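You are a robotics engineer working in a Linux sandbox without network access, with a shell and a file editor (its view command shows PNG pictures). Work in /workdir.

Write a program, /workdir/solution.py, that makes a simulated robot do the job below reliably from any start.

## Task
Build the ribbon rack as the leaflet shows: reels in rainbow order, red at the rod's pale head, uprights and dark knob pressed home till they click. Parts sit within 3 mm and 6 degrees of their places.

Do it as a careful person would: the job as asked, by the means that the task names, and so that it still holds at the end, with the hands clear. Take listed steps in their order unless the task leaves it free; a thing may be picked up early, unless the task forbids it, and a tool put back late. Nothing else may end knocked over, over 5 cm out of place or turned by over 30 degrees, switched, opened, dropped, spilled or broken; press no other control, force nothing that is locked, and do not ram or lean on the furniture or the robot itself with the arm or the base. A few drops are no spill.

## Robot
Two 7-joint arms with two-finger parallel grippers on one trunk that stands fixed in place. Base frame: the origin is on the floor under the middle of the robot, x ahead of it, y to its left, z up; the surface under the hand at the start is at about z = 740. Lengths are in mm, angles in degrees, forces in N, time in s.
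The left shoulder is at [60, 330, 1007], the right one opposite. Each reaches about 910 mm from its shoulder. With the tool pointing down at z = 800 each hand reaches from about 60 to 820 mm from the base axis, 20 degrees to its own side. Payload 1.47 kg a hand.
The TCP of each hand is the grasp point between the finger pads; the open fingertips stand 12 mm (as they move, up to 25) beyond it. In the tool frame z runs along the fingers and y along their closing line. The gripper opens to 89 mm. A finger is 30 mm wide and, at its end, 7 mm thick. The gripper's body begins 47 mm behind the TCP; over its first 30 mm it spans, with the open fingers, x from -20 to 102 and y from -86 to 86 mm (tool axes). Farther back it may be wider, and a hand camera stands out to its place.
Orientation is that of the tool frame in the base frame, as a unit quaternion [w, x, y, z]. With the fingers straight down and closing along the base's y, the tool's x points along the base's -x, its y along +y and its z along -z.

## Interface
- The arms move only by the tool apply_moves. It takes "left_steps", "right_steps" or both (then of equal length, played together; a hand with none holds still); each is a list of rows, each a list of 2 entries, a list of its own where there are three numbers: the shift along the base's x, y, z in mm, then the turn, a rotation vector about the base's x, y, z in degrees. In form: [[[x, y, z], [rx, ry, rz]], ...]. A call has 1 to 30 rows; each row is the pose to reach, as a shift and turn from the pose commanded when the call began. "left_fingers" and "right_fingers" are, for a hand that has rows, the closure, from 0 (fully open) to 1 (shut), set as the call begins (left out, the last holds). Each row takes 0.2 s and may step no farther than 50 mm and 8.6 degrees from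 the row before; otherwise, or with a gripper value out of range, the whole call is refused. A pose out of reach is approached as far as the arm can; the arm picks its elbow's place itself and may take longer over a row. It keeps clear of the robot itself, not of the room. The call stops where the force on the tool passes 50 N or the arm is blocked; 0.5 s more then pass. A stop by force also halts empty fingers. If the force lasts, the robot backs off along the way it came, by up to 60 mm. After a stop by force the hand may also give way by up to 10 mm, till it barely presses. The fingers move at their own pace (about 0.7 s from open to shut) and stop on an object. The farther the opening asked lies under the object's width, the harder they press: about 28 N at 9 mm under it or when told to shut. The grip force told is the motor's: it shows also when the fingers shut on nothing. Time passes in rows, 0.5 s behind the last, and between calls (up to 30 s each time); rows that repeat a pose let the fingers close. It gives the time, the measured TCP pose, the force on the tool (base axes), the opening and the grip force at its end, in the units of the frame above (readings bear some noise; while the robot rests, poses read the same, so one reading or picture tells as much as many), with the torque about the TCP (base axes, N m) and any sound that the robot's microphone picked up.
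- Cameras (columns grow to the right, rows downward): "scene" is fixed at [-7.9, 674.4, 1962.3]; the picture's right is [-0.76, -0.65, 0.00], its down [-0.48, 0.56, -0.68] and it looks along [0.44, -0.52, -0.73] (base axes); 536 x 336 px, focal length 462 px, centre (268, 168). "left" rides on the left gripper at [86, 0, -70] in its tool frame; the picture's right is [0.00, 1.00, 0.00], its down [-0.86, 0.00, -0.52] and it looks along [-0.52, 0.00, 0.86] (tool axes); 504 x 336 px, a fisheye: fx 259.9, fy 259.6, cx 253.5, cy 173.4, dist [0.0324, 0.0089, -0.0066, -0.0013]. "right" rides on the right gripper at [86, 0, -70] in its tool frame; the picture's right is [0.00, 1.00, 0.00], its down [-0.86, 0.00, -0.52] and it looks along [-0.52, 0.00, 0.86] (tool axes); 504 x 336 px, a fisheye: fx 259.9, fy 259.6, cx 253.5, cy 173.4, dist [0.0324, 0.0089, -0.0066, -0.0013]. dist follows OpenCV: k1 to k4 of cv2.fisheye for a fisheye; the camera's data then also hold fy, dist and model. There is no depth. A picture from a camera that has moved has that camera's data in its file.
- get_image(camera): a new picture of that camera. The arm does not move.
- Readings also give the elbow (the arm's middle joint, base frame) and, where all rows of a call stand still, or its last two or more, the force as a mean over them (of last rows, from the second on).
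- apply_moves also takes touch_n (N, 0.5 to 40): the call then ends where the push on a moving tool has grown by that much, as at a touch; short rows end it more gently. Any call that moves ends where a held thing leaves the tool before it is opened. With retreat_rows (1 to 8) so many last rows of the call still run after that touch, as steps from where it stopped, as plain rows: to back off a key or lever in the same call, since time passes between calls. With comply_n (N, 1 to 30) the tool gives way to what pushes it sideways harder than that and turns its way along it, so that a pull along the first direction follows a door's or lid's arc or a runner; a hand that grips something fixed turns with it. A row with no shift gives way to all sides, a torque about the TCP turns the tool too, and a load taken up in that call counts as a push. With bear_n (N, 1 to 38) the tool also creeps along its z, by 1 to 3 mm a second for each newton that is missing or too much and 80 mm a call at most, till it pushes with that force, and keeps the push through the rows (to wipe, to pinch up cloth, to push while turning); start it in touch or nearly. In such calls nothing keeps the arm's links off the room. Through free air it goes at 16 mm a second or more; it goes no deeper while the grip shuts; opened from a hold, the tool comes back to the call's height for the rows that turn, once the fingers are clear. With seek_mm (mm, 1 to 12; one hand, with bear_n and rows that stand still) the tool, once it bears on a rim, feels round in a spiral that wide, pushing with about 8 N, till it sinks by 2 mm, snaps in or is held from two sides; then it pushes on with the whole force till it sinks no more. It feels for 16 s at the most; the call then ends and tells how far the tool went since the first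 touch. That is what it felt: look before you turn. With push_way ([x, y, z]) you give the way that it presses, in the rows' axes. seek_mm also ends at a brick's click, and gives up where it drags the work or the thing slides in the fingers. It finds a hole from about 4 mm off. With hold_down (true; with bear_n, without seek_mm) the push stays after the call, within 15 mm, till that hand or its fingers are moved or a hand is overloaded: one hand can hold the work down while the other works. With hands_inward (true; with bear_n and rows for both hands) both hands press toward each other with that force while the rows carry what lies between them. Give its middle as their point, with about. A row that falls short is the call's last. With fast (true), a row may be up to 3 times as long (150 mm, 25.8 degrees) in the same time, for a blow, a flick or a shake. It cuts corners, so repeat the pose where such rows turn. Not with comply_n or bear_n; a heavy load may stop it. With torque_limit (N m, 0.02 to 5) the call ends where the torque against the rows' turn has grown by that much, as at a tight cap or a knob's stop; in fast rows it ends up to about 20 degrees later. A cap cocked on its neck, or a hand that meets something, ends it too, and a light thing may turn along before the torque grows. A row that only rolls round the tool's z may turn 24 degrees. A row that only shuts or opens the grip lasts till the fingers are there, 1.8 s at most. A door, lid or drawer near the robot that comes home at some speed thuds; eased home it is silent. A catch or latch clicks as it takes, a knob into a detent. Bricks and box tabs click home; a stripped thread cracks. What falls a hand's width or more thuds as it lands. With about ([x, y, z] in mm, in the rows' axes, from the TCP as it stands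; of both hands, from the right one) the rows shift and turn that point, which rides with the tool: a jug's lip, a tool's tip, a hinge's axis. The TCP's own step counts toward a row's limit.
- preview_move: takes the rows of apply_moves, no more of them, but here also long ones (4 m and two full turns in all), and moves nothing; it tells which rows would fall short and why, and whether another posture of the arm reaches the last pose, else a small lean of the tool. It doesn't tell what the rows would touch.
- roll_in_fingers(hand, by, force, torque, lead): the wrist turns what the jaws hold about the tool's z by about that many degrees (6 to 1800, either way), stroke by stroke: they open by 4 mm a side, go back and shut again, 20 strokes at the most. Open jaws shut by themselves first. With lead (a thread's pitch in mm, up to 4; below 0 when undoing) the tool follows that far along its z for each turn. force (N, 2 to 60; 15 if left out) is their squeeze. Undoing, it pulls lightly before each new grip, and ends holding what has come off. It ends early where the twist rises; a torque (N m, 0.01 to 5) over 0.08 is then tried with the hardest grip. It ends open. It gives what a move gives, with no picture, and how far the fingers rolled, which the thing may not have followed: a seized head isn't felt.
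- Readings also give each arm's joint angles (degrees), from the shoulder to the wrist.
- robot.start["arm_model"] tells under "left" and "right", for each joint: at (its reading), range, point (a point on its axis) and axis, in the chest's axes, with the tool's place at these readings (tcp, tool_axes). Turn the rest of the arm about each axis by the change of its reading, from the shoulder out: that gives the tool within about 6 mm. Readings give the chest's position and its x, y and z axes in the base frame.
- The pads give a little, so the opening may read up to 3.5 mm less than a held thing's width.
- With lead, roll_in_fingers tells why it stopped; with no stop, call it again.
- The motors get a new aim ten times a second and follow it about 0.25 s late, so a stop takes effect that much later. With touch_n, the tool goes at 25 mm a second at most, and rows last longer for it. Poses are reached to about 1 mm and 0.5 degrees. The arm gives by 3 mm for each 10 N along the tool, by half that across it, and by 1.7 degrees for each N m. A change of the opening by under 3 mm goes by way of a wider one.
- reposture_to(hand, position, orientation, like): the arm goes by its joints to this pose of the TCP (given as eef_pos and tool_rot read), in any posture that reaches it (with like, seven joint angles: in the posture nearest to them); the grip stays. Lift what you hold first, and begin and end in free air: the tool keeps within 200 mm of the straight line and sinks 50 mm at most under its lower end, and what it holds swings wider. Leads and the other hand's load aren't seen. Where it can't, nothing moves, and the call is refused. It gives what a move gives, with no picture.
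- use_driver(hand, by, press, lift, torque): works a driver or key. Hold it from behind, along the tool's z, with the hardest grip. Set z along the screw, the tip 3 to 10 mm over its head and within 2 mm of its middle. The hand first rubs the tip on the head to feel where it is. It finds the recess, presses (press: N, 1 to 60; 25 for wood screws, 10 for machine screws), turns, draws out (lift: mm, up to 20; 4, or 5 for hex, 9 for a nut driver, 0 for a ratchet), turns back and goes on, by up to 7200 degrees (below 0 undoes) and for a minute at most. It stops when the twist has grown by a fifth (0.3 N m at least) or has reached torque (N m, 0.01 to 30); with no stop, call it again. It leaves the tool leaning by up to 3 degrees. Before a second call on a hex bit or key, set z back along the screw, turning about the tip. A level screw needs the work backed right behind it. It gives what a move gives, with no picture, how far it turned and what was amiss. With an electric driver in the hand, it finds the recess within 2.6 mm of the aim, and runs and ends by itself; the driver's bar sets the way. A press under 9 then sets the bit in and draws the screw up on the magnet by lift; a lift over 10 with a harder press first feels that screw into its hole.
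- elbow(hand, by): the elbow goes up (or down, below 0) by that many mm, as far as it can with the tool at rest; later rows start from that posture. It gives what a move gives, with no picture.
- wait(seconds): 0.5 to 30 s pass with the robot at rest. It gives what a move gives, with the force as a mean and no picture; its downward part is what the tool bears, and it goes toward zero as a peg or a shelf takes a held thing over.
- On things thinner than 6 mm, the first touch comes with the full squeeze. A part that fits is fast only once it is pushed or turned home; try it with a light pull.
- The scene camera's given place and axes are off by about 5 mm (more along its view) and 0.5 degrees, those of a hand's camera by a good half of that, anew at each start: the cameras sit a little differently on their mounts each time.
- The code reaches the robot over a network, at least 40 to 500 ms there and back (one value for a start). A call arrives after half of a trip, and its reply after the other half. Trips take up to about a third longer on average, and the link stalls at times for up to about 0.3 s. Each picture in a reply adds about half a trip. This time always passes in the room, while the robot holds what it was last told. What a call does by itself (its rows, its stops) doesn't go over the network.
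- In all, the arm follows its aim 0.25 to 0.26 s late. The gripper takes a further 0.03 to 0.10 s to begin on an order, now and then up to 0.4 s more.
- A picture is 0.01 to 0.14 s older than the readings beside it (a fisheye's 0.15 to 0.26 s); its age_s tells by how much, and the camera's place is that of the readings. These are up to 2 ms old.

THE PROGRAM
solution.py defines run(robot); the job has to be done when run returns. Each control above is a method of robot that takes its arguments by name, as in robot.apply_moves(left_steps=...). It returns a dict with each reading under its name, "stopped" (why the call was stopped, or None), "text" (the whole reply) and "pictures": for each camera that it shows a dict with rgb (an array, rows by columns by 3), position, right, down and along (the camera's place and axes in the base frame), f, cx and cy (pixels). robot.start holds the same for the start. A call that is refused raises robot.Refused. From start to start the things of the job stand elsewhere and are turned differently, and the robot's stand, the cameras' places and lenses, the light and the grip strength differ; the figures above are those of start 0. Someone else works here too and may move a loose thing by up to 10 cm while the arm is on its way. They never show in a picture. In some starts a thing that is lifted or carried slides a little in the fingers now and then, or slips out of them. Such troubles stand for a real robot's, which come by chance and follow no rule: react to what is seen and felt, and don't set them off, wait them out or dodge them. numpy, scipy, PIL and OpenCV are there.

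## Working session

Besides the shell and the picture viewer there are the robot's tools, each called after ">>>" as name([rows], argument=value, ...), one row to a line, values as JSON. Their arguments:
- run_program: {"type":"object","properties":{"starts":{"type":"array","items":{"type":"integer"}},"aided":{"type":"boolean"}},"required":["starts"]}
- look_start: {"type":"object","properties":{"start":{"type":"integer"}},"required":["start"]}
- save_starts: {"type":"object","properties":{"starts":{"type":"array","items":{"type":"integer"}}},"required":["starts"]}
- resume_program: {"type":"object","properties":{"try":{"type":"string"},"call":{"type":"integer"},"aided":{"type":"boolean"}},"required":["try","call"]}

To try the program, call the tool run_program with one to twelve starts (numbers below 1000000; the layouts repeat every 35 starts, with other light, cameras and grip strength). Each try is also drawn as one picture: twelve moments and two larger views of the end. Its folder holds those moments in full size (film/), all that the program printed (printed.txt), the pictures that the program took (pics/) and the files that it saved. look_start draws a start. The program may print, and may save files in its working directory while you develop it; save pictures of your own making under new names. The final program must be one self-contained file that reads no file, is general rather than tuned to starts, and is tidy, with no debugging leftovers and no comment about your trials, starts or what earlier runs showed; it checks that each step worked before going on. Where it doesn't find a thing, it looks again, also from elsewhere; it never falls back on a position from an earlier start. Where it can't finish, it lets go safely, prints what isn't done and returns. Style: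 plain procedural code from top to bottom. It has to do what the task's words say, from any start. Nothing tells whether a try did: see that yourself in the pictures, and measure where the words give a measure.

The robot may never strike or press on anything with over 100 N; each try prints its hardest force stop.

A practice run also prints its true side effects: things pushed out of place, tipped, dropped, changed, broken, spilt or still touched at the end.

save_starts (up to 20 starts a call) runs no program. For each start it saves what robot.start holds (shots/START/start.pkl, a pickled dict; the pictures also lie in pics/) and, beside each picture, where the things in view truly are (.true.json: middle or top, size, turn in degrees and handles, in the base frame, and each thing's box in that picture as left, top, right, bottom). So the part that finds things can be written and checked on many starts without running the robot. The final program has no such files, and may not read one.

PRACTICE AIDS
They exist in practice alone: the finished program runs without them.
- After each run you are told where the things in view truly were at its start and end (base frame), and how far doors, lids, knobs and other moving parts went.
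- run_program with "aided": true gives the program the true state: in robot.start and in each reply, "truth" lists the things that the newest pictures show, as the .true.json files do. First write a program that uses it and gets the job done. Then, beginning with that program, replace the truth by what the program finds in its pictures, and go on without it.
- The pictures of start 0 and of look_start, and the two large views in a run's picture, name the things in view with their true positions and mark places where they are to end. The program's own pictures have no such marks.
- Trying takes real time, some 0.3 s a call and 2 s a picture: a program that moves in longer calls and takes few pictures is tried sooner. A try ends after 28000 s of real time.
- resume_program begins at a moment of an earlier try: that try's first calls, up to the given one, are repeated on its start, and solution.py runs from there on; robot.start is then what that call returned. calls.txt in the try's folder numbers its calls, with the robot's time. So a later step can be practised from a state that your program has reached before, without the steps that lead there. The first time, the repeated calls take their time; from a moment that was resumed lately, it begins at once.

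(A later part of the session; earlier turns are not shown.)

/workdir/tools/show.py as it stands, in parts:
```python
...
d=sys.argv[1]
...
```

```bash
cd /workdir; cat src/d_track.py
```

```text
# ---------------------------------------------------------------- keeping track of the things

# Where the hands stand to look over the table: how far ahead, how far aside and how much tilted.
OUTLOOKS = {"middle": (500, 230, 28), "near": (340, 170, 8), "far": (660, 340, 33), "wide": (560, 330, 22), "narrow": (430, 150, 36)}
HANDED_OUT = {"holder": ("upright 1", "upright 2"), "cradle": ("rod",)}


def spot(x, up=0.0):
    """A pose on the rod's line of the rack, or above it."""
    return WORLD["base"]["T"] @ pose((x, 0, AXIS_HEIGHT + up))


def on_rack(name):
    """Where a part is, along the rack's axes, from the middle of the rod's line."""
    return carry(inverse(spot(0)), WORLD[name]["T"][:3, 3])


def along_rack():
    return WORLD["base"]["T"][:3, 0]


def in_line(T, x=0.0):
    """Tells whether a pose lies along the rod's line, with the point at its own x between the uprights."""
    T = inverse(spot(0)) @ T
    point = carry(T, x * X)
    return abs(point[0]) < SLOT_X and length(point[1:]) < 4 and abs(T[0, 0]) > np.cos(np.radians(7))


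def riders(name):
    return [key for key, item in WORLD.items() if item.get("on") == name]


def relocate(name, T):
    """Gives a thing a new pose; what sits on it goes along."""
    change = T @ inverse(WORLD[name]["T"])
    for key in [name] + riders(name):
        moved = change @ WORLD[key]["T"]
        WORLD[key]["T"] = pose(moved[:3, 3], Rotation.from_matrix(moved[:3, :3]).as_matrix())


def levelled(item):
    """The pose of a thing; set exactly level if one of its axes is all but upright."""
    T = item["T"]
    axis = T[:3, np.abs(T[2, :3]).argmax()]
    axis = axis * np.sign(axis[2])
    if angle_between(axis, Z) > 3 or item["kind"] in ("rod", "upright"):
        return T
    return pose(T[:3, 3], twist(np.degrees(np.cross(axis, Z))) @ T[:3, :3])


def best_fit(views, name, starts, slack, reaches, enough, about=None):
    """Fits a thing from one pose after another, till a fit is good enough; gives the best and its quality."""
    known, results = WORLD[name]["T"], []
    for start in starts:
        item = dict(WORLD[name], T=start)
        fit(views, item, slack, reaches, [name], about=about)
        score = 0.0 if item.get("lost") and buried(item, [name]) else quality(views, item, [name])
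        strangeness = 0.002 * min(70, length(item["T"][:3, 3] - known[:3, 3]) + length(turn_between(known, item["T"])))
        results.append((score - strangeness, score, item["T"]))
        if score > enough:
            break
    _, score, T = max(results, key=lambda result: result[0])
    enough < 1 and note('fit', name, 'q %.2f' % score, len(results), 'by', T[:3, 3] - known[:3, 3], turn_between(known, T))  #dev
    return T, score


def measure(views, name, slack, shifts=(), least=0.55):
    """Refines the pose of a thing, also from these shifts along its x; tells whether the pictures show it there."""
    starts = [WORLD[name]["T"] @ pose(X * shift) for shift in (0,) + shifts]
    T, score = best_fit(views, name, starts, slack, (4, 3, 2, 1.5) if shifts else (6, 4, 3, 2, 1.5, 1.5), 0.72)
    if score > least:
        relocate(name, T)
    return score > least


def survey_views(hands, outlook):
    """Pictures of the table from one of the outlooks."""
    ahead, aside, tilt = OUTLOOKS[outlook]
    for hand in hands:
        travel(hand, shifted(pointing(0, tilt), (ahead, 20 + aside * (1 if hand == "left" else -1), 1080)))
    return look(*hands)


def views_round(hand, place, far):
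    """Up to four pictures of a place by one hand, from the sides that it reaches."""
    side = 1 if hand == "left" else -1
    park(other_hand(hand))
    radial = heading(place - (60, 330 * side, 0))
    views = []
    for swing, tilts in ((-65, (30, 40)), (0, (5, 15, 25)), (40, (55, 45)), (65, (30, 40)), (50, (0, 10)), (-50, (0, 10)), (0, (-10,))):
        if len(views) < 4 and aim_camera(hand, place, far, (radial + side * swing, radial + 0.8 * side * swing), tilts):
            views += look(hand)
    return views


def calibrate(hand, first):
    """Finds how the hand's camera sits on its mount, from views of the base."""
    views = [first] + views_round(hand, WORLD["base"]["T"][:3, 3] + (-30, 60 if hand == "left" else -60, 20), 260)
    fit(views, WORLD["base"], FREE, (9, 7, 5, 4, 3, 2, 1.5, 1.5), calibrate=True)
    scores = [edge_score([view], WORLD["base"]) for view in views]
    note('calibrate', hand, ROBOT[hand]["mount"][:3, 3], turn_between(pose(), ROBOT[hand]["mount"]), np.array(scores), dev_pose(WORLD["base"]["T"]))  #dev
    if len(views) < 4 or min(scores) < 0.5:
        ROBOT[hand]["mount"] = pose()
        return None
    return views


def seats_of(name):
    """The poses in which a part may be handed out: the rod in its cradle, the uprights in their holder."""
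    if name == "rod":
        return [WORLD["cradle"]["T"] @ turn(Z, angle) @ pose((80, 0, 25.5)) for angle in (0, 180)]
    if name in HANDED_OUT["holder"]:
        return [WORLD["holder"]["T"] @ pose((-28 if name == "upright 1" else 28, 0, 58))]
    return []


def find_all(views, closely=False):
    """Finds the parts that are not known yet, as a last resort by a close look; tells whether none is missing."""
    names = ("holder", "cradle", *RAINBOW, "knob")
    for name in [name for name in names if name not in WORLD]:
        kind, colour = ("reel", name) if name in RAINBOW else (name, None)
        item = search(views, name, kind, colour, 0.5 if closely else 0.58)
        if item:
            WORLD[name] = dict(item, T=levelled(item))
        elif closely:
            WORLD[name] = dict(thing(kind, WORLD["board"]["T"], colour), lost=True)
            if not inspect(views, name, []):
                raise Trouble("the %s is nowhere to be seen" % name)
            WORLD[name]["lost"] = False
        for part in HANDED_OUT.get(name, ()) if name in WORLD else ():
            options = [dict(thing(part.split()[0], T), on=name) for T in seats_of(part)]
            WORLD[part] = max(options, key=lambda option: edge_score(views, option))
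    return all(name in WORLD for name in names)


def survey():
    """Calibrates both cameras and finds the board and all parts."""
    seen = {}
    for outlook in ("middle", "wide", "narrow") * 2:
        views = survey_views(HANDS, outlook)
        board = find_board(views)
        if board:
            set_room(board)
            base = search(views, "base", "base", least=0.25)
            if base:
                WORLD["base"] = base
                for hand, view in zip(HANDS, views):
                    seen[hand] = seen.get(hand) or calibrate(hand, view)
                if all(seen.values()):
                    break
    else:
        raise Trouble("the board and the base were not found")
    base = dict(WORLD["base"])
    fit(seen["left"], base, FREE, (3, 2, 1.5), ["base"])
    ROBOT["left"]["offset"] = np.clip(WORLD["base"]["T"][:3, 3] - base["T"][:3, 3], -2, 2)
    note('offset', ROBOT["left"]["offset"])  #dev
    set_room(find_board(views) or board)
    WORLD["base"]["T"] = levelled(WORLD["base"])
    views += seen["left"][1:] + seen["right"][1:]
    for outlook in ("far", "wide", "near", "narrow"):
        if find_all(views):
            break
        views = survey_views(HANDS, outlook) + views
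    else:
        find_all(views, closely=True)
    find_heaps(seen["left"] + seen["right"])
    [note(k, dev_pose(w["T"])) for k, w in WORLD.items() if w["kind"] not in SETTING[1:]]  #dev


def find_again(views, name):
    """Looks for a thing that has been moved or dropped, lying on the board or the table; tells whether it is found."""
    item, carried = WORLD[name], riders(name)
    aside = {key: WORLD.pop(key) for key in carried}
    found = search(views, name, item["kind"], item["colour"], 0.3 if carried else 0.5)
    WORLD.update(aside)
    if found:
        before = item["T"][:3, 0]

        def agreement(T):
            relocate(name, T)
            return sum(colour_score(view, WORLD[key])[0] for key in carried for view in views) + T[:3, 0] @ before / 2

        turns = (0, 180) if item["kind"] in STANDS else (0,)
        relocate(name, max((levelled(found) @ turn(Z, angle) for angle in turns), key=agreement))
        note('found again', name, dev_pose(item["T"]))  #dev
    return bool(found)


def inspect(views, name, tried):
    """Looks closely at untried places where a lost part seems to be; it may lean or lie on something. Tells whether it is found."""
    def untried(place):
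        return all(length(place - other) > 35 for other in tried)

    item = WORLD[name]
    guesses = [item.setdefault("last", item["T"])] + seats_of(name)
    middle, places = skin(item["solids"]).mean(0), list(filter(untried, whereabouts(views, name)))[:2]
    if find_again(views, name):
        guesses.append(item["T"])
        places.insert(0, carry(item["T"], middle))
    places.append(carry(guesses[0], middle))
    note('inspect', name, np.array(places).round().tolist())  #dev
    item["T"] = pose()
    hands = [hand for hand in HANDS if not ROBOT[hand]["load"]]
    for place in filter(untried, places):
        tried.append(place)
        close = []
        for hand in hands if place[1] > 40 else hands[::-1]:
            close += views_round(hand, place, 240) if len(close) < 3 else []
        if len(close) > 1:
            starts = [T for T in guesses if length(carry(T, middle) - place) < 110] + poses_by_colour(close, name, place)
            T, score = best_fit(close, name, starts, (8, 8, 8, 8, 8, 8), (8, 6, 4, 3, 2, 1.5), 0.85)
            starts = [T] + [T @ pose(sign * 4 * axis) for axis in (X, Y, Z) for sign in (1, -1)]
            T, score = best_fit(close, name, starts, (8, 8, 8, 8, 8, 8), (4, 3, 2, 1.5, 1.5), 0.75)
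            if score > 0.55:
                item["T"] = levelled(dict(item, T=T))
                del item["last"]
                note('inspected', name, dev_pose(item["T"]))  #dev
                return True
    return False


def take_stock(part):
    """Looks over the table again, from several places if need be, till the base, the part and loosely set reels are found."""
    hands = [hand for hand in HANDS if not ROBOT[hand]["load"]]
    held = [ROBOT[hand]["load"] for hand in HANDS]
    earlier = list(RAINBOW[:RAINBOW.index(part)]) if part in RAINBOW and not any(held) else []
    names = [name for name, item in WORLD.items()
             if name not in held and item["kind"] not in SETTING and (item.get("on") != "base" or name in earlier)]
    wanted = [name for name in ["base", part] + earlier if name in names]
    if part in wanted and part != "base":
        WORLD[part]["lost"] = True
    views, tried = [], {name: [] for name in wanted if name != "base"}
    for outlook in OUTLOOKS:
        views = survey_views(hands, outlook) + views[:2]
        for name in sorted(names, key=lambda name: (name not in STANDS, name in wanted, name == part)):
            item = WORLD[name]
            clear = [view for view in views if seen_share(view, item) > 0.4]
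            if clear and not item.get("lost"):
                item["lost"] = not measure(clear, name, (2, 2, 2, 0.5, 0.5, 0.5), least=0.4)
            if item.get("lost") and (inspect(views, name, tried[name]) if name in tried else find_again(views, name)):
                item["lost"] = False
                if not (name in earlier and in_line(item["T"])):
                    item.pop("on", None)
        if not any(WORLD[name].get("lost") for name in wanted):
            return
    raise Trouble("the %s is nowhere to be seen" % " and ".join(name for name in wanted if WORLD[name].get("lost")))
```

```bash
cd /workdir; cat src/b_vision.py
```

```text
# ---------------------------------------------------------------- pictures

# Hue and its tolerance in the plane of log(red/green) and log(green/blue); least and most strength.
TINTS = {"red": (-5, 13, 0.55, 9), "orange": (54, 14, 0.68, 9), "yellow": (83, 13, 0.55, 9),
         "green": (146, 30, 0.35, 9), "blue": (-123, 25, 0.3, 9), "purple": (-64, 22, 0.45, 9),
         "wood": (56, 16, 0.25, 0.72), "walnut": (35, 17, 0.17, 0.65)}
FREE = (30, 30, 30, 20, 20, 20)             # how far a fit may shift and turn a thing, along its own axes
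LEVEL = (30, 30, 3, 0.001, 0.001, 20)
PINCHED = (8, 2, 8, 0.1, 5, 0.1)            # along the tool's axes: what flat pads leave free
FIXED = (0.001,) * 6


def make_view(hand, picture, hands):
    """A picture in neutral colours, with the camera's pose and the shapes of the hands."""
    rgb = np.asarray(picture["rgb"], np.float32)
    top, bottom = rgb.max(2), rgb.min(2)
    plain = (top - bottom < 0.3 * top) & (top > 50) & (top < 250)
    rgb = rgb / (np.median(rgb[plain], 0) if plain.any() else np.float32(150))
    red, green, blue = cv2.split(rgb)
    logs = np.log(cv2.GaussianBlur(rgb, (0, 0), 0.7) + 0.03)
    warm, yellow = logs[..., 0] - logs[..., 1], logs[..., 1] - logs[..., 2]
    axes = Rotation.from_matrix(np.array([picture[k] for k in ("right", "down", "along")]).T).as_matrix()
    return {"hand": hand, "eye": pose(picture["position"], axes), "hands": hands,
            "focal": np.array([picture["f"], picture.get("fy", picture["f"])]),
            "centre": np.array([picture["cx"], picture["cy"]]), "dist": np.array(picture["dist"]),
            "size": np.array(rgb.shape[1::-1]), "light": logs.max(2),
            "contrast": cv2.merge([(red + green + blue) / 3, 1.5 * (red - green), 1.5 * (green - blue)]),
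            "hue": np.degrees(np.arctan2(yellow, warm)), "strength": np.hypot(warm, yellow)}


def camera(view):
    hand = ROBOT[view["hand"]]
    return shifted(view["eye"] @ hand["mount"], hand["offset"])


def bend(view, angle):
    return angle * np.polyval(np.r_[view["dist"][::-1], 1], angle ** 2)


def project(view, points):
    local = carry(inverse(camera(view)), points)
    off_axis = np.arctan2(length(local[..., :2]), local[..., 2])
    bent = np.where(off_axis < 1.3, bend(view, off_axis), 3.0)
    return unit(local[..., :2]) * bent[..., None] * view["focal"] + view["centre"]


def rays_of(view, pixels):
    flat = (pixels - view["centre"]) / view["focal"]
    angles = np.linspace(0, 1.35, 200)
    off_axis = np.interp(length(flat), bend(view, angles), angles)
    return np.c_[unit(flat) * np.sin(off_axis)[:, None], np.cos(off_axis)] @ camera(view)[:3, :3].T


def in_picture(view, pixels):
    return ((pixels > 3) & (pixels < view["size"] - 4)).all(-1) & (length(pixels - view["centre"]) < 285)


def sample(image, pixels):
    """The picture's values at a table of pixels."""
    return cv2.remap(image, pixels.astype(np.float32), None, cv2.INTER_LINEAR, borderMode=cv2.BORDER_REPLICATE)


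def tint(view, colour):
    """1 where the picture has that colour, else 0; the label of a reel counts as its colour."""
    if colour not in view:
        if colour == "grey":
            mask = (view["strength"] < 0.2) & (view["light"] > -1.2)
            plain = view["light"][mask]
            mask &= view["light"] < np.percentile(plain, 90) - 0.3
        elif colour == "any":
            mask = (view["strength"] > 0.4) & (view["light"] > -1.6)
        else:
            hue, tolerance, least, most = TINTS[colour]
            mask = (np.abs((view["hue"] - hue + 180) % 360 - 180) < tolerance)
            mask &= (view["strength"] > least) & (view["strength"] < most)
            if colour == "walnut":
                dark = (view["light"] < -0.75) & (np.abs(view["hue"] - 45) < 25) & (view["strength"] > least)
                mask = (mask | dark) & (view["light"] < 0) & (view["light"] > -2.2)
        mask = cv2.morphologyEx(mask.astype(np.uint8), cv2.MORPH_OPEN, np.ones((2, 2), np.uint8), anchor=(0, 0))
        if colour in RAINBOW:
            for outline in cv2.findContours(mask, cv2.RETR_EXTERNAL, cv2.CHAIN_APPROX_SIMPLE)[0]:
                cv2.fillConvexPoly(mask, cv2.convexHull(outline), 1)
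        view[colour] = mask.astype(np.float32)
    return view[colour]


def in_sight(view, points, blockers):
    eye = camera(view)[:3, 3]
    return ((first_hit(eye, points - eye, blockers, -0.2) > 1)
            & (first_hit(eye, points - eye, view["hands"], 2.0) > 1))


def neighbours(item, without=()):
    """The known things that may hide a part of this one."""
    return [other for name, other in WORLD.items() if name not in without and other is not item and not other.get("lost")
            and other["kind"] not in SETTING and length(other["T"][:3, 3] - item["T"][:3, 3]) < (450 if item["kind"] == "board" else 240)]


# ---------------------------------------------------------------- fitting shapes to pictures

def find_edges(view, pixels, normals, reach):
    """How far along each normal the picture has an edge, and how strong that is."""
    steps = np.arange(-reach - 1.5, reach + 1.51, 0.25)
    values = sample(view["contrast"], pixels[:, None] + normals[:, None] * steps[:, None])
    slope, steps = length(values[:, 8:] - values[:, :-8]), steps[4:-4]
    peaks = np.zeros_like(slope)
    peaks[:, 1:-1] = slope[:, 1:-1] * ((slope[:, 1:-1] >= slope[:, :-2]) & (slope[:, 1:-1] >= slope[:, 2:]))
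    best = np.argmax(peaks * np.exp(-0.5 * (steps / reach) ** 2), 1)
    weights = np.exp(-0.5 * ((steps - steps[best][:, None]) / 0.8) ** 2) * slope ** 4 + 1e-30
    return weights @ steps / weights.sum(1), peaks[np.arange(len(best)), best]


def match_edges(view, item, blockers, reach):
    """The visible edge points of a thing, their pixels per mm, misses in pixels and weights."""
    found = edges(item["kind"], carry(inverse(item["T"]), camera(view)[:3, 3]))
    points, tangents = carry(item["T"], found[:, :3]), found[:, 3:] @ item["T"][:3, :3].T
    keep = in_picture(view, project(view, points))
    keep[keep] = in_sight(view, points[keep], [item] + blockers)
    points, tangents = points[keep], tangents[keep]
    if not len(points):
        return points, points, np.zeros(0), np.zeros(0)
    pixels = project(view, points)
    rates = np.stack([project(view, points + 0.1 * axis) - pixels for axis in (X, Y, Z)], -1) * 10
    normals = unit(np.einsum("nij,nj->ni", rates, tangents))[:, ::-1] * (1, -1)
    misses, strength = find_edges(view, pixels, normals, reach)
    return points, np.einsum("ni,nij->nj", normals, rates), misses, np.clip((strength - 0.04) / 0.16, 0, 1)


def fit(views, item, slack, reaches=(6, 4, 3, 2, 1.5, 1.5), without=(), calibrate=False, about=None):
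    """Moves a thing, and with calibrate the camera on its mount, till edges and pictures agree.

    The slack is meant along the thing's own axes, or along those of the pose about.
    """
    hand = ROBOT[views[0]["hand"]]
    pivot = pose() if about is None else inverse(item["T"]) @ about
    stiffness = np.r_[slack, (6, 6, 8, 1, 1, 1) if calibrate else FIXED] ** -2.0
    moved = np.zeros(12)
    for reach in reaches:
        rows, misses, weights = [], [], []
        for view in views:
            points, rates, miss, weight = match_edges(view, item, neighbours(item, without), reach)
            columns = []
            for T, sign in ((item["T"] @ pivot, 1), (camera(view), -1)):
                own = sign * rates @ T[:3, :3]
                columns += [own, np.radians(np.cross(carry(inverse(T), points), own))]
            rows.append(np.hstack(columns))
            misses.append(miss)
            weights.append(weight)
        rows, misses, weights = map(np.concatenate, (rows, misses, weights))
        step = np.zeros(12)
        for spread in (reach, reach / 2, reach / 4, reach / 5):
            trust = rows.T * weights / (1 + ((misses - rows @ step) / spread) ** 2) ** 2
            step = np.linalg.solve(trust @ rows + np.diag(stiffness), trust @ misses - stiffness * moved)
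        moved += step
        item["T"] = item["T"] @ pivot @ pose(step[:3], twist(step[3:6])) @ inverse(pivot)
        if calibrate:
            hand["mount"] = hand["mount"] @ pose(step[6:9], twist(step[9:]))


def edge_score(views, item, without=()):
    """The share of a thing's visible edges, of every direction, that the pictures show where they belong."""
    matches = [match_edges(view, item, neighbours(item, without), 2) for view in views]
    rates, misses, weights = (np.concatenate([match[k] for match in matches]) for k in (1, 2, 3))
    telling = unit(rates @ item["T"][:3, :3]) ** 2
    good = weights * np.exp(-0.5 * (misses / 0.6) ** 2)
    overall = good.sum() / (len(misses) + 10)
    return float(((good @ telling + 3 * overall) / (telling.sum(0) + 3)).min() + overall) / 2


def colour_score(view, item, without=()):
    """How well a thing's outline covers its colour, and the shift across the view that would improve on it."""
    low, high = bounds(item["solids"])
    corners = np.stack(np.meshgrid(*np.c_[low - 8, (low + high) / 2, high + 8]), -1).reshape(-1, 3)
    corners = np.clip(project(view, carry(item["T"], corners)), 0, view["size"] - 1).astype(int)
    low, high = corners.min(0), corners.max(0) + 1
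    stride = 1 + int(np.sqrt(np.prod(high - low)) / 70)
    grid = np.stack(np.meshgrid(*(np.arange(a, b, stride) for a, b in zip(low, high))), -1)
    pixels, eye = grid.reshape(-1, 2), camera(view)[:3, 3]
    rays = rays_of(view, pixels)
    hit = first_hit(eye, rays, [item])
    far = length(item["T"][:3, 3] - eye)
    others = np.minimum(first_hit(eye, rays, neighbours(item, without), 1.0), first_hit(eye, rays, view["hands"], 2.0))
    inside = np.isfinite(hit)
    size = 1 + 2 * int(np.ceil(7 * view["focal"][0] / far / stride))
    around = cv2.dilate(inside.reshape(grid.shape[:2]).astype(np.uint8), np.ones((size, size), np.uint8)).ravel() > 0
    around &= in_picture(view, pixels) & (others >= hit)
    coloured = around & (tint(view, item["colour"])[pixels[:, 1], pixels[:, 0]] > 0)
    inside &= around
    if inside.sum() < 12 or coloured.sum() < 6:
        return 0.0, np.zeros(3)
    return (inside & coloured).sum() / (inside | coloured).sum(), far * (rays[coloured].mean(0) - rays[inside].mean(0))


def quality(views, item, without=()):
    """How sure it is that the thing is where its pose says, from 0 to 1."""
    return float(np.sqrt(max(colour_score(view, item, without)[0] for view in views) * edge_score(views, item, without)))


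def seen_share(view, item, without=()):
    points = carry(item["T"], skin(item["solids"], 12))
    return (in_picture(view, project(view, points)) & in_sight(view, points, neighbours(item, without))).mean()


# ---------------------------------------------------------------- finding things

def ground_height(place):
    """The height of the board or the table under a place."""
    board = WORLD["board"]["T"]
    on_board = (np.abs(carry(inverse(board), place)[:2]) < (360, 160)).all()
    return board[2, 3] - (0 if on_board else BOARD_THICK)


def plan_view(views, colour, height, cell, hidden_by):
    """A map from above of where that colour is at that height; gives the map and its places."""
    places = np.stack(np.meshgrid(np.arange(-16, 1060, cell), np.arange(-720, 780, cell), height, indexing="ij"), -1)[:, :, 0]
    total, count = np.zeros(places.shape[:2]), np.zeros(places.shape[:2])
    alike = [item for item in hidden_by if item["colour"] == colour or item["kind"] == "walls"]
    for view in views:
        pixels, eye = project(view, places), camera(view)[:3, 3]
        seen = in_picture(view, pixels)
        rays = places[seen] - eye
        seen[seen] = (first_hit(eye, rays, hidden_by + view["hands"], 3.0) > 1) & np.isinf(first_hit(eye, rays, alike, 3.0))
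        weight = seen * ((eye[2] - height) / length(places - eye) ** 2) ** 3
        total += weight * sample(tint(view, colour), pixels)
        count += weight
    return (total / (count + 1e-30)).astype(np.float32), places


def likely_places(views, item, stances, hidden_by, count, cell=4.0):
    """The poses, of those stances, whose footprints best fit the colour map."""
    points = skin(item["solids"], cell / 2 if item["kind"] != "board" else cell)
    radius = int(length(points).max() / cell) + 6
    found, maps = [], {}
    for stance in stances:
        body = carry(stance, points)
        height = 4 * round(0.25 * (0.3 * body[:, 2].min() + 0.7 * body[:, 2].max()))
        if height not in maps:
            maps[height] = plan_view(views, item["colour"], height, cell, hidden_by)
        colours, places = maps[height]
        foot = np.zeros((2 * radius + 1,) * 2, np.uint8)
        foot[tuple((np.round(body[:, :2] / cell).astype(int) + radius).T)] = 1
        foot = cv2.morphologyEx(foot, cv2.MORPH_CLOSE, np.ones((3, 3), np.uint8))
        ring = cv2.dilate(foot, np.ones((9, 9), np.uint8)) - cv2.dilate(foot, np.ones((3, 3), np.uint8))
        scores = cv2.filter2D(colours, -1, foot / foot.sum() - 0.8 * ring / ring.sum(), borderType=cv2.BORDER_CONSTANT)
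        peaks = np.argwhere((scores > 0.25) & (scores >= cv2.dilate(scores, np.ones((11, 11), np.uint8))))
        found += [(scores[i, j], shifted(stance, places[i, j] * (1, 1, 0))) for i, j in peaks]
    chosen = []
    for _, T in sorted(found, key=lambda entry: -entry[0]):
        if len(chosen) < count and all(length(T[:3, 3] - other[:3, 3]) > 15 or length(turn_between(T, other)) > 25 for other in chosen):
            chosen.append(T)
    return chosen


def stances_of(kind):
    """The usual ways, and the other ways, in which a part can lie on a level surface."""
    def all_round(T, step, span=360):
        return [turn(Z, angle) @ T for angle in range(0, span, step)]

    if kind == "reel":
        return [pose((0, 0, 12.5)) @ turn(Y, 90)], all_round(pose((0, 0, 28)), 20, 180)
    if kind == "knob":
        return [pose((0, 0, 9)) @ turn(Y, 90)], all_round(pose((0, 0, 15)), 30)
    if kind == "rod":
        return all_round(pose((0, 0, 14.9)) @ turn(Y, -3.1), 4), []
    if kind == "upright":
        return all_round(pose((0, 0, 6)) @ turn(Y, 90), 12), all_round(pose((0, 0, 21)) @ turn(X, 90), 15)
    return all_round(pose(), 5, 180), []


def settle_fit(views, item, without):
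    """Refines a rough pose; tries the tilts that a part may have on the board's edge, too."""
    views = [view for view in views if seen_share(view, item, without) > 0.3]
    if not views:
        return 0.0
    views = sorted(views, key=lambda view: length(camera(view)[:3, 3] - item["T"][:3, 3]))[:3]
    starts = [item["T"]]
    local = carry(inverse(WORLD["board"]["T"]), item["T"][:3, 3])
    tilt, span = {"reel": (14, 30), "knob": (24, 16), "base": (8, 60)}.get(item["kind"], (0, 0))
    for axis, edge in ((0, 360), (1, 160)):
        if abs(abs(local[axis]) - edge) < span + 5:
            hinge = np.cross(Z, WORLD["board"]["T"][:3, axis] * np.sign(local[axis]))
            place = np.r_[item["T"][:2, 3], item["T"][2, 3] - ground_height(item["T"][:3, 3]) + WORLD["board"]["T"][2, 3] - 3]
            starts.append(pose(place, twist(hinge * tilt) @ item["T"][:3, :3]))
    results = []
    for start in starts:
        item["T"] = start
        for _ in range(3 if item["kind"] in ("reel", "knob") else 0):
            shift, sight = colour_score(views[0], item, without)[1], unit(item["T"][:3, 3] - camera(views[0])[:3, 3])
            item["T"] = shifted(item["T"], shift - sight * shift[2] / min(sight[2], -0.3))
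        slack = (10, 10, 10, 6, 6, 6) if len(views) > 1 or len(starts) > 1 else (5, 5, 5, 1, 1, 1)
        if item["kind"] in STANDS and start is starts[0]:
            slack = LEVEL
        fit(views, item, slack, (4, 3, 2, 1.5, 1.5) if item["kind"] in ("reel", "knob") else (8, 6, 4, 3, 2, 1.5), without)
        results.append((quality(views, item, without), item["T"]))
    score, item["T"] = max(results, key=lambda result: result[0])
    return score


def buried(item, without):
    """Tells whether a part lies for a good deal inside other things, as it cannot."""
    if item["kind"] == "rod" and in_line(item["T"], -ROD_LENGTH):
        return False
    points = carry(item["T"], skin(item["solids"], 6))
    solid = [other for name, other in WORLD.items() if name not in without and other["kind"] != "heap" and not other.get("lost")]
    return (distance(points, solid, 10.0) < -2.5).mean() > 0.25 or distance(points.mean(0)[None], solid)[0] < 0


def search(views, name, kind, colour=None, least=0.5):
    """Looks for a loose part all over the table, first lying as it usually does; gives its thing, or None."""
    hidden_by = [other for key, other in WORLD.items()
                 if key != name and not other.get("lost") and other["kind"] not in ("board", "table", "heap")]
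    item = thing(kind, pose(), colour)
    level = WORLD["board"]["T"][2, 3]
    best = (least, None)
    for doubt, stances in zip((0, 0.08), stances_of(kind)):
        for T in likely_places(views[:2], item, [shifted(T, Z * level) for T in stances], hidden_by, 4, 4.0 if kind == "base" else 3.0):
            item["T"] = shifted(T, Z * (ground_height(T[:3, 3]) - level))
            score = settle_fit(views, item, [name]) - doubt
            if score > best[0] and not buried(item, [name, "board", "table"]):
                best = (score, item["T"])
            if best[0] > 0.7:
                break
        if best[0] > 0.7:
            break
    return None if best[1] is None else thing(kind, best[1], colour)


def whereabouts(views, name):
    """Places at any height, the likeliest first, that show the part's colour where no known thing accounts for it."""
    item = WORLD[name]
    known = [other for other in WORLD.values() if other is not item and not other.get("lost") and other["kind"] not in ("board", "table")]
    alike = [other for other in known if other["colour"] in (item["colour"], "any") or other["kind"] == "walls"]
    cells = np.stack(np.meshgrid(np.arange(-16, 1000, 8), np.arange(-720, 780, 8), TABLE_Z + np.arange(6, 135, 8), indexing="ij"), -1)
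    points = cells.reshape(-1, 3)
    pixels = [project(view, points) for view in views]
    coloured = [in_picture(view, at) & (sample(tint(view, item["colour"]), at.reshape(len(cells), -1, 2)).ravel() > 0.5)
                for view, at in zip(views, pixels)]
    some = np.flatnonzero(np.any(coloured, 0))
    some = some[(distance(points[some], known, 10.0) > 2) & (distance(points[some], [WORLD["leaflet"]]) > 12)]
    votes = np.zeros(len(points))
    for view, at, colour in zip(views, pixels, coloured):
        eye = camera(view)[:3, 3]
        seen = in_picture(view, at[some]) & in_sight(view, points[some], known)
        own, printed = (np.isfinite(first_hit(eye, points[some] - eye, things, 3.0)) for things in (alike, [WORLD["leaflet"]]))
        votes[some] += seen * np.where(colour[some], ~own * (1 - 0.4 * printed), -1.5)
    votes = ndimage.gaussian_filter(np.maximum(votes, 0).reshape(cells.shape[:3]) ** 2, 1.2) * np.linspace(1, 0.7, cells.shape[2])
    peaks = (votes > 0.25) & (votes >= ndimage.maximum_filter(votes, 15))
    return list(cells[peaks][np.argsort(-votes[peaks])])


def poses_by_colour(views, name, place):
    """The poses near a place, turned in any way, whose outlines best cover the part's colour."""
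    item, chance = WORLD[name], np.random.default_rng(0)
    middle = pose(skin(item["solids"]).mean(0))

    def centred(T):
        for _ in range(2):
            scores, shifts = zip(*(colour_score(view, dict(item, T=T @ inverse(middle)), [name]) for view in views))
            T = shifted(T, 1.4 * np.mean(shifts, 0))
        return np.mean(scores), T

    tries = [centred(pose(place, R)) for R in Rotation.from_quat(chance.normal(size=(120, 4))).as_matrix()]
    tries = sorted(tries, key=lambda entry: -entry[0])[:6]
    for spread in (14, 9, 5):
        tries = [max([entry] + [centred(entry[1] @ turn(way, spread)) for way in chance.normal(size=(6, 3))], key=lambda entry: entry[0])
                 for entry in tries]
    return [T @ flip @ inverse(middle) for _, T in tries for flip in (pose(), turn(Y, 180))]


def set_room(board):
    """The table, the leaflet and the walls go with the board."""
    WORLD["board"] = board
    for kind in ("table", "leaflet", "walls"):
        WORLD[kind] = thing(kind, board["T"])


def find_board(views):
    board = thing("board", pose())
    stances = [pose((0, 0, TABLE_Z + BOARD_THICK)) @ turn(Z, 90 + angle) for angle in range(-12, 13, 2)]
    best = (0.08, None)
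    for board["T"] in likely_places(views, board, stances, [], 2, 6.0):
        fit(views, board, (30, 30, 0.001, 0.001, 0.001, 5), (10, 7, 5, 3, 2))
        best = max(best, (edge_score(views, board), board["T"]), key=lambda result: result[0])
    return None if best[1] is None else thing("board", best[1])


def find_heaps(views):
    """Other things beside the board, such as cloth, as columns that hold all that is coloured there."""
    board = WORLD["board"]["T"]
    known = [item for item in WORLD.values() if item["kind"] not in ("board", "table", "heap")]
    cells = np.stack(np.meshgrid(np.arange(-600, 601, 30), np.arange(-345, 390, 30), np.arange(10, 111, 20), indexing="ij"), -1)
    points = carry(board, cells.reshape(-1, 3))
    filled, looks = distance(points, known, 40.0) > 14, np.zeros(len(points))
    for view in views:
        pixels, eye = project(view, points), camera(view)[:3, 3]
        seen = in_picture(view, pixels) & (first_hit(eye, points - eye, view["hands"], 4.0) > 1)
        wide = cv2.morphologyEx(tint(view, "any"), cv2.MORPH_CLOSE, np.ones((17, 17), np.uint8))
        filled &= ~seen | (sample(cv2.dilate(wide, np.ones((5, 5), np.uint8)), pixels[None])[0] > 0.5)
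        looks += seen & np.isinf(first_hit(eye, points - eye, [item for item in known if item["kind"] != "walls"], 8.0))
    filled = (filled & (looks > 0)).reshape(cells.shape[:3])
    filled &= (np.abs(cells[..., 0]) > 375) & filled[:, :, :1]
    columns = [block((x - 15, x + 15), (y - 15, y + 15), (-10, cells[i, j, filled[i, j], 2].max() + 5))
               for i, j in np.argwhere(filled.any(2)) for x, y in [cells[i, j, 0, :2]]]
    for side in (-1, 1):
        solids = [column for column in columns if column["box"][0, 0] * side > 0]
        if solids:
            WORLD["heap %d" % side] = {"kind": "heap", "T": board, "colour": "any", "solids": solids}
```

```bash
cd /workdir; cat tools/show.py; cat tools/off.py; ls runs/035_start136 | grep -E "v31[0-9]"; ls runs/035_start138 | grep -E "v36[0-9]"; ls runs/035_start145 | grep -E "v31[0-9]|v29[0-9]"
```

```text
import sys; sys.path.insert(0,'/workdir/tools')
from off import *
import cv2,numpy as np
g=load()
d=sys.argv[1]
if d.isdigit(): d=glob.glob('/workdir/runs/%03d_*'%int(d))[0]
scale=float(sys.argv[2]); cols=int(sys.argv[3]); ov=int(sys.argv[4])
ims=[]
for n in sys.argv[5:]:
    v=one_view(g,'%s/v%03d.pkl'%(d,int(n)))
    im=overlay(g,v,v['rgb'],g['WORLD'].values() if ov else [],scale); cv2.putText(im,n,(5,20),0,.7,(0,255,255),2); ims.append(im)
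while len(ims)%cols: ims.append(ims[0]*0)
cv2.imwrite('/workdir/v/a.png',np.vstack([np.hstack(ims[i:i+cols]) for i in range(0,len(ims),cols)]))
import pickle,glob,sys,os,time
def load(*extra):
    g={}
    src=''.join(open('/workdir/src/'+f).read() for f in ['a_shapes.py','b_vision.py','c_arm.py']+list(extra)+['dev.py'])
    open('/tmp/off_src.py','w').write(src)
    exec(compile(src,'/tmp/off_src.py','exec'),g); return g
class Fake:
    class Refused(Exception): pass
    def __init__(s,n): s.start=pickle.load(open(f'/workdir/shots/{n}/start.pkl','rb'))
def overlay(g,view,rgb,items,scale=3):
    import cv2,numpy as np
    im=cv2.resize(rgb[:,:,::-1],None,fx=scale,fy=scale,interpolation=cv2.INTER_CUBIC); im=(255*(im/255.)**.75).astype(np.uint8)
    for it in items:
        if it['kind'] in('table','walls','leaflet','heap','trunk'): continue
        P,_,m,w=g['match_edges'](view,it,g['neighbours'](it),2)
        for u,a,b in zip(g['project'](view,P),m,w):
            cv2.circle(im,tuple(np.round((u+.5)*scale-.5).astype(int).tolist()),1+(scale>3),(0,255,0) if abs(a)<.7 and b>.3 else (0,0,255),-1)
    return im
def run_views(g,d):
    """views of a run, with the state of the first"""
    out=[]
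    for f in sorted(glob.glob(d+'/v*.pkl')):
        p=pickle.load(open(f,'rb'))
        if not out:
            g['dev_load'](p['state']); g['ROBOT']['link']=None; g['ROBOT']['readings']=p['state']['readings']
        v=g['make_view'](p['hand'],p['picture'],p['hands'] if 'hands' in p else [{'T':p['tool'],'solids':g['finger_solids'](p['gap'])+g['hand_solids'](p['gap'])[:3]}]); v['rgb']=p['picture']['rgb']; v['id']=f[-7:-4]; v['p']=p
        out.append(v)
    return out
def one_view(g,f,state=True):
    p=pickle.load(open(f,'rb'))
    if state:
        g['dev_load'](p['state']); g['ROBOT']['link']=None; g['ROBOT']['readings']=p['state']['readings']
    v=g['make_view'](p['hand'],p['picture'],p['hands'] if 'hands' in p else [{'T':p['tool'],'solids':g['finger_solids'](p['gap'])+g['hand_solids'](p['gap'])[:3]}]); v['rgb']=p['picture']['rgb']; v['id']=f[-7:-4]; v['p']=p
    return v
v313.pkl
v314.pkl
v360.pkl
v361.pkl
v369.pkl
v290.pkl
v291.pkl
v297.pkl
v298.pkl
v313.pkl
v314.pkl
v319.pkl
```

```bash
cd /workdir; export OMP_NUM_THREADS=1 OPENBLAS_NUM_THREADS=1; python3 tools/show.py runs/035_start136 1.6 2 1 313 314; cp v/a.png v/b1.png; python3 tools/show.py runs/035_start138 1.6 2 1 360 361; cp v/a.png v/b2.png; python3 tools/show.py runs/035_start145 1.6 2 1 313 314; cp v/a.png v/b3.png; python3 -c "
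import cv2,numpy as np
cv2.imwrite('v/a.png',np.vstack([cv2.imread('v/b%d.png'%i) for i in (1,2,3)]))"
```

```text
(no output)
```

View /workdir/v/a.png

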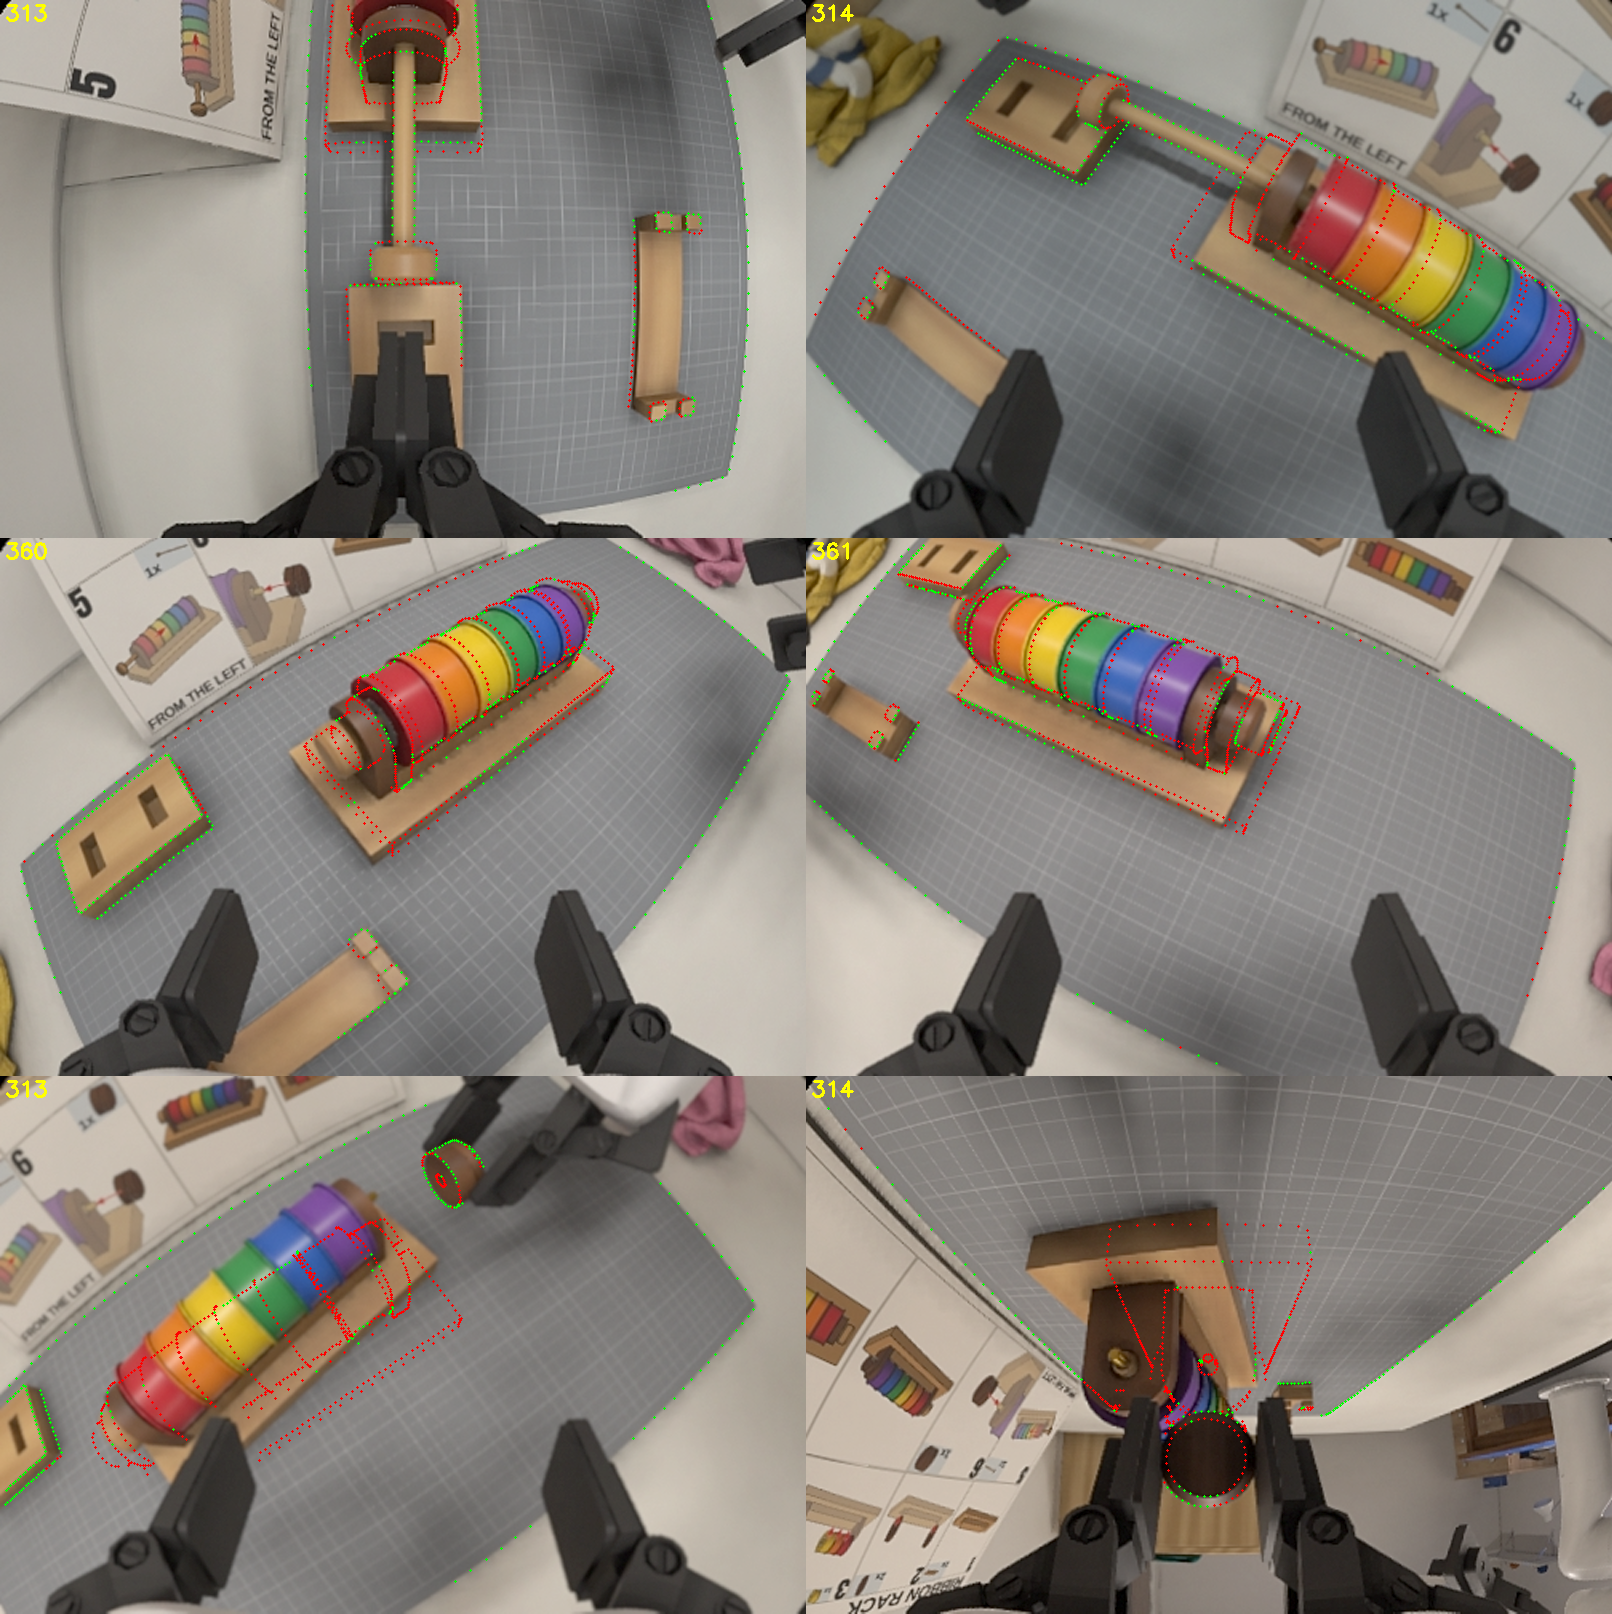

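```bash
cd /workdir; sed -n 296,316p runs/035_start145/calls.txt | cut -c1-330; grep -n "fit base" runs/035_start145/log.txt | cut -c1-120 | tail -22; grep -n "site\|base \[" runs/035_start145/log.txt | cut -c1-200
```

```text
296 491.9 s wait
297 491.9 s get_image
298 492.0 s get_image
299 493.2 s apply_moves
300 496.6 s reposture_to
301 498.4 s apply_moves
302 499.4 s wait
303 499.5 s get_image
304 500.6 s apply_moves
305 502.3 s apply_moves
306 503.1 s apply_moves
307 504.9 s apply_moves
308 506.6 s apply_moves
309 510.5 s reposture_to
310 512.4 s apply_moves
311 515.1 s reposture_to
312 516.2 s wait
313 516.3 s get_image
314 516.4 s get_image
315 518.0 s apply_moves
316 519.0 s apply_moves
33:[76] fit base q 0.88 1 by [ 0.25 -0.19 -0.17] [-0.   -0.   -0.03]
40:[92] fit base q 0.84 1 by [-0.4   0.36 -0.39] [-0.   -0.   -0.01]
44:[101] fit base q 0.84 1 by [ 0.07  0.06 -0.01] [-0.   -0.   -0.02]
51:[120] fit base q 0.78 1 by [0.37 0.21 0.29] [-0.    0.   -0.02]
60:[144] fit base q 0.73 1 by [0.06 0.14 0.06] [ 0.   -0.   -0.05]
70:[170] fit base q 0.72 1 by [0.19 0.05 0.03] [ 0.    0.   -0.05]
80:[198] fit base q 0.79 1 by [ 0.15  0.34 -0.24] [-0.    0.    0.12]
90:[224] fit base q 0.80 1 by [-0.1  -0.17  0.07] [0.   0.   0.03]
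100:[252] fit base q 0.77 1 by [ 0.17  0.13 -0.07] [ 0.  0. -0.]
109:[274] fit base q 0.81 1 by [ 0.45 -0.32 -0.26] [-0.   -0.    0.08]
111:[278] fit base q 0.82 1 by [ 0.02  0.12 -0.16] [-0.   -0.    0.05]
118:[291] fit base q 0.85 1 by [-0.28 -0.26 -0.01] [-0.   -0.    0.15]
120:[298] fit base q 0.86 1 by [-0.17 -0.38  0.27] [ 0.   -0.   -0.06]
127:[314] fit base q 0.20 1 by [ 5.51 -5.8   0.96] [-0.   -0.   -2.53]
131:[324] fit base q 0.20 1 by [ 3.29 -5.16 -0.24] [ 0.   -0.   -1.56]
144:[366] fit base q 0.19 1 by [ 3.03 -4.46 -0.31] [ 0.   -0.   -1.56]
148:[376] fit base q 0.20 1 by [ 3.   -4.49 -0.47] [ 0.   -0.   -1.32]
161:[420] fit base q 0.20 1 by [ 3.37 -4.08 -1.47] [ 0.   -0.   -1.28]
165:[430] fit base q 0.20 1 by [ 3.71 -4.   -0.55] [ 0.   -0.   -1.38]
178:[471] fit base q 0.19 1 by [ 2.93 -4.38 -0.3 ] [ 0.  -0.  -1.3]
182:[481] fit base q 0.20 1 by [ 3.2  -4.9   0.07] [ 0.  -0.  -1.4]
195:[525] fit base q 0.20 1 by [ 3.11 -4.95  0.14] [ 0.   -0.   -1.38]
5:[31] base [658.3  27.6 749.4] x[0.996, 0.094, 0.0] z[-0.0, 0.0, 1.0]
19:[31] site 8.17795583951034 [642.2  99.  748.7] x[-0.001, 1.0, -0.0] z[0.0, 0.0, 1.0]
23:[44] press 8 base [0. 0. 0.] rot[0. 0. 0.] F[-5.1  1.6  6.4] T[0.29 0.07 0.16] gap 44.0
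```

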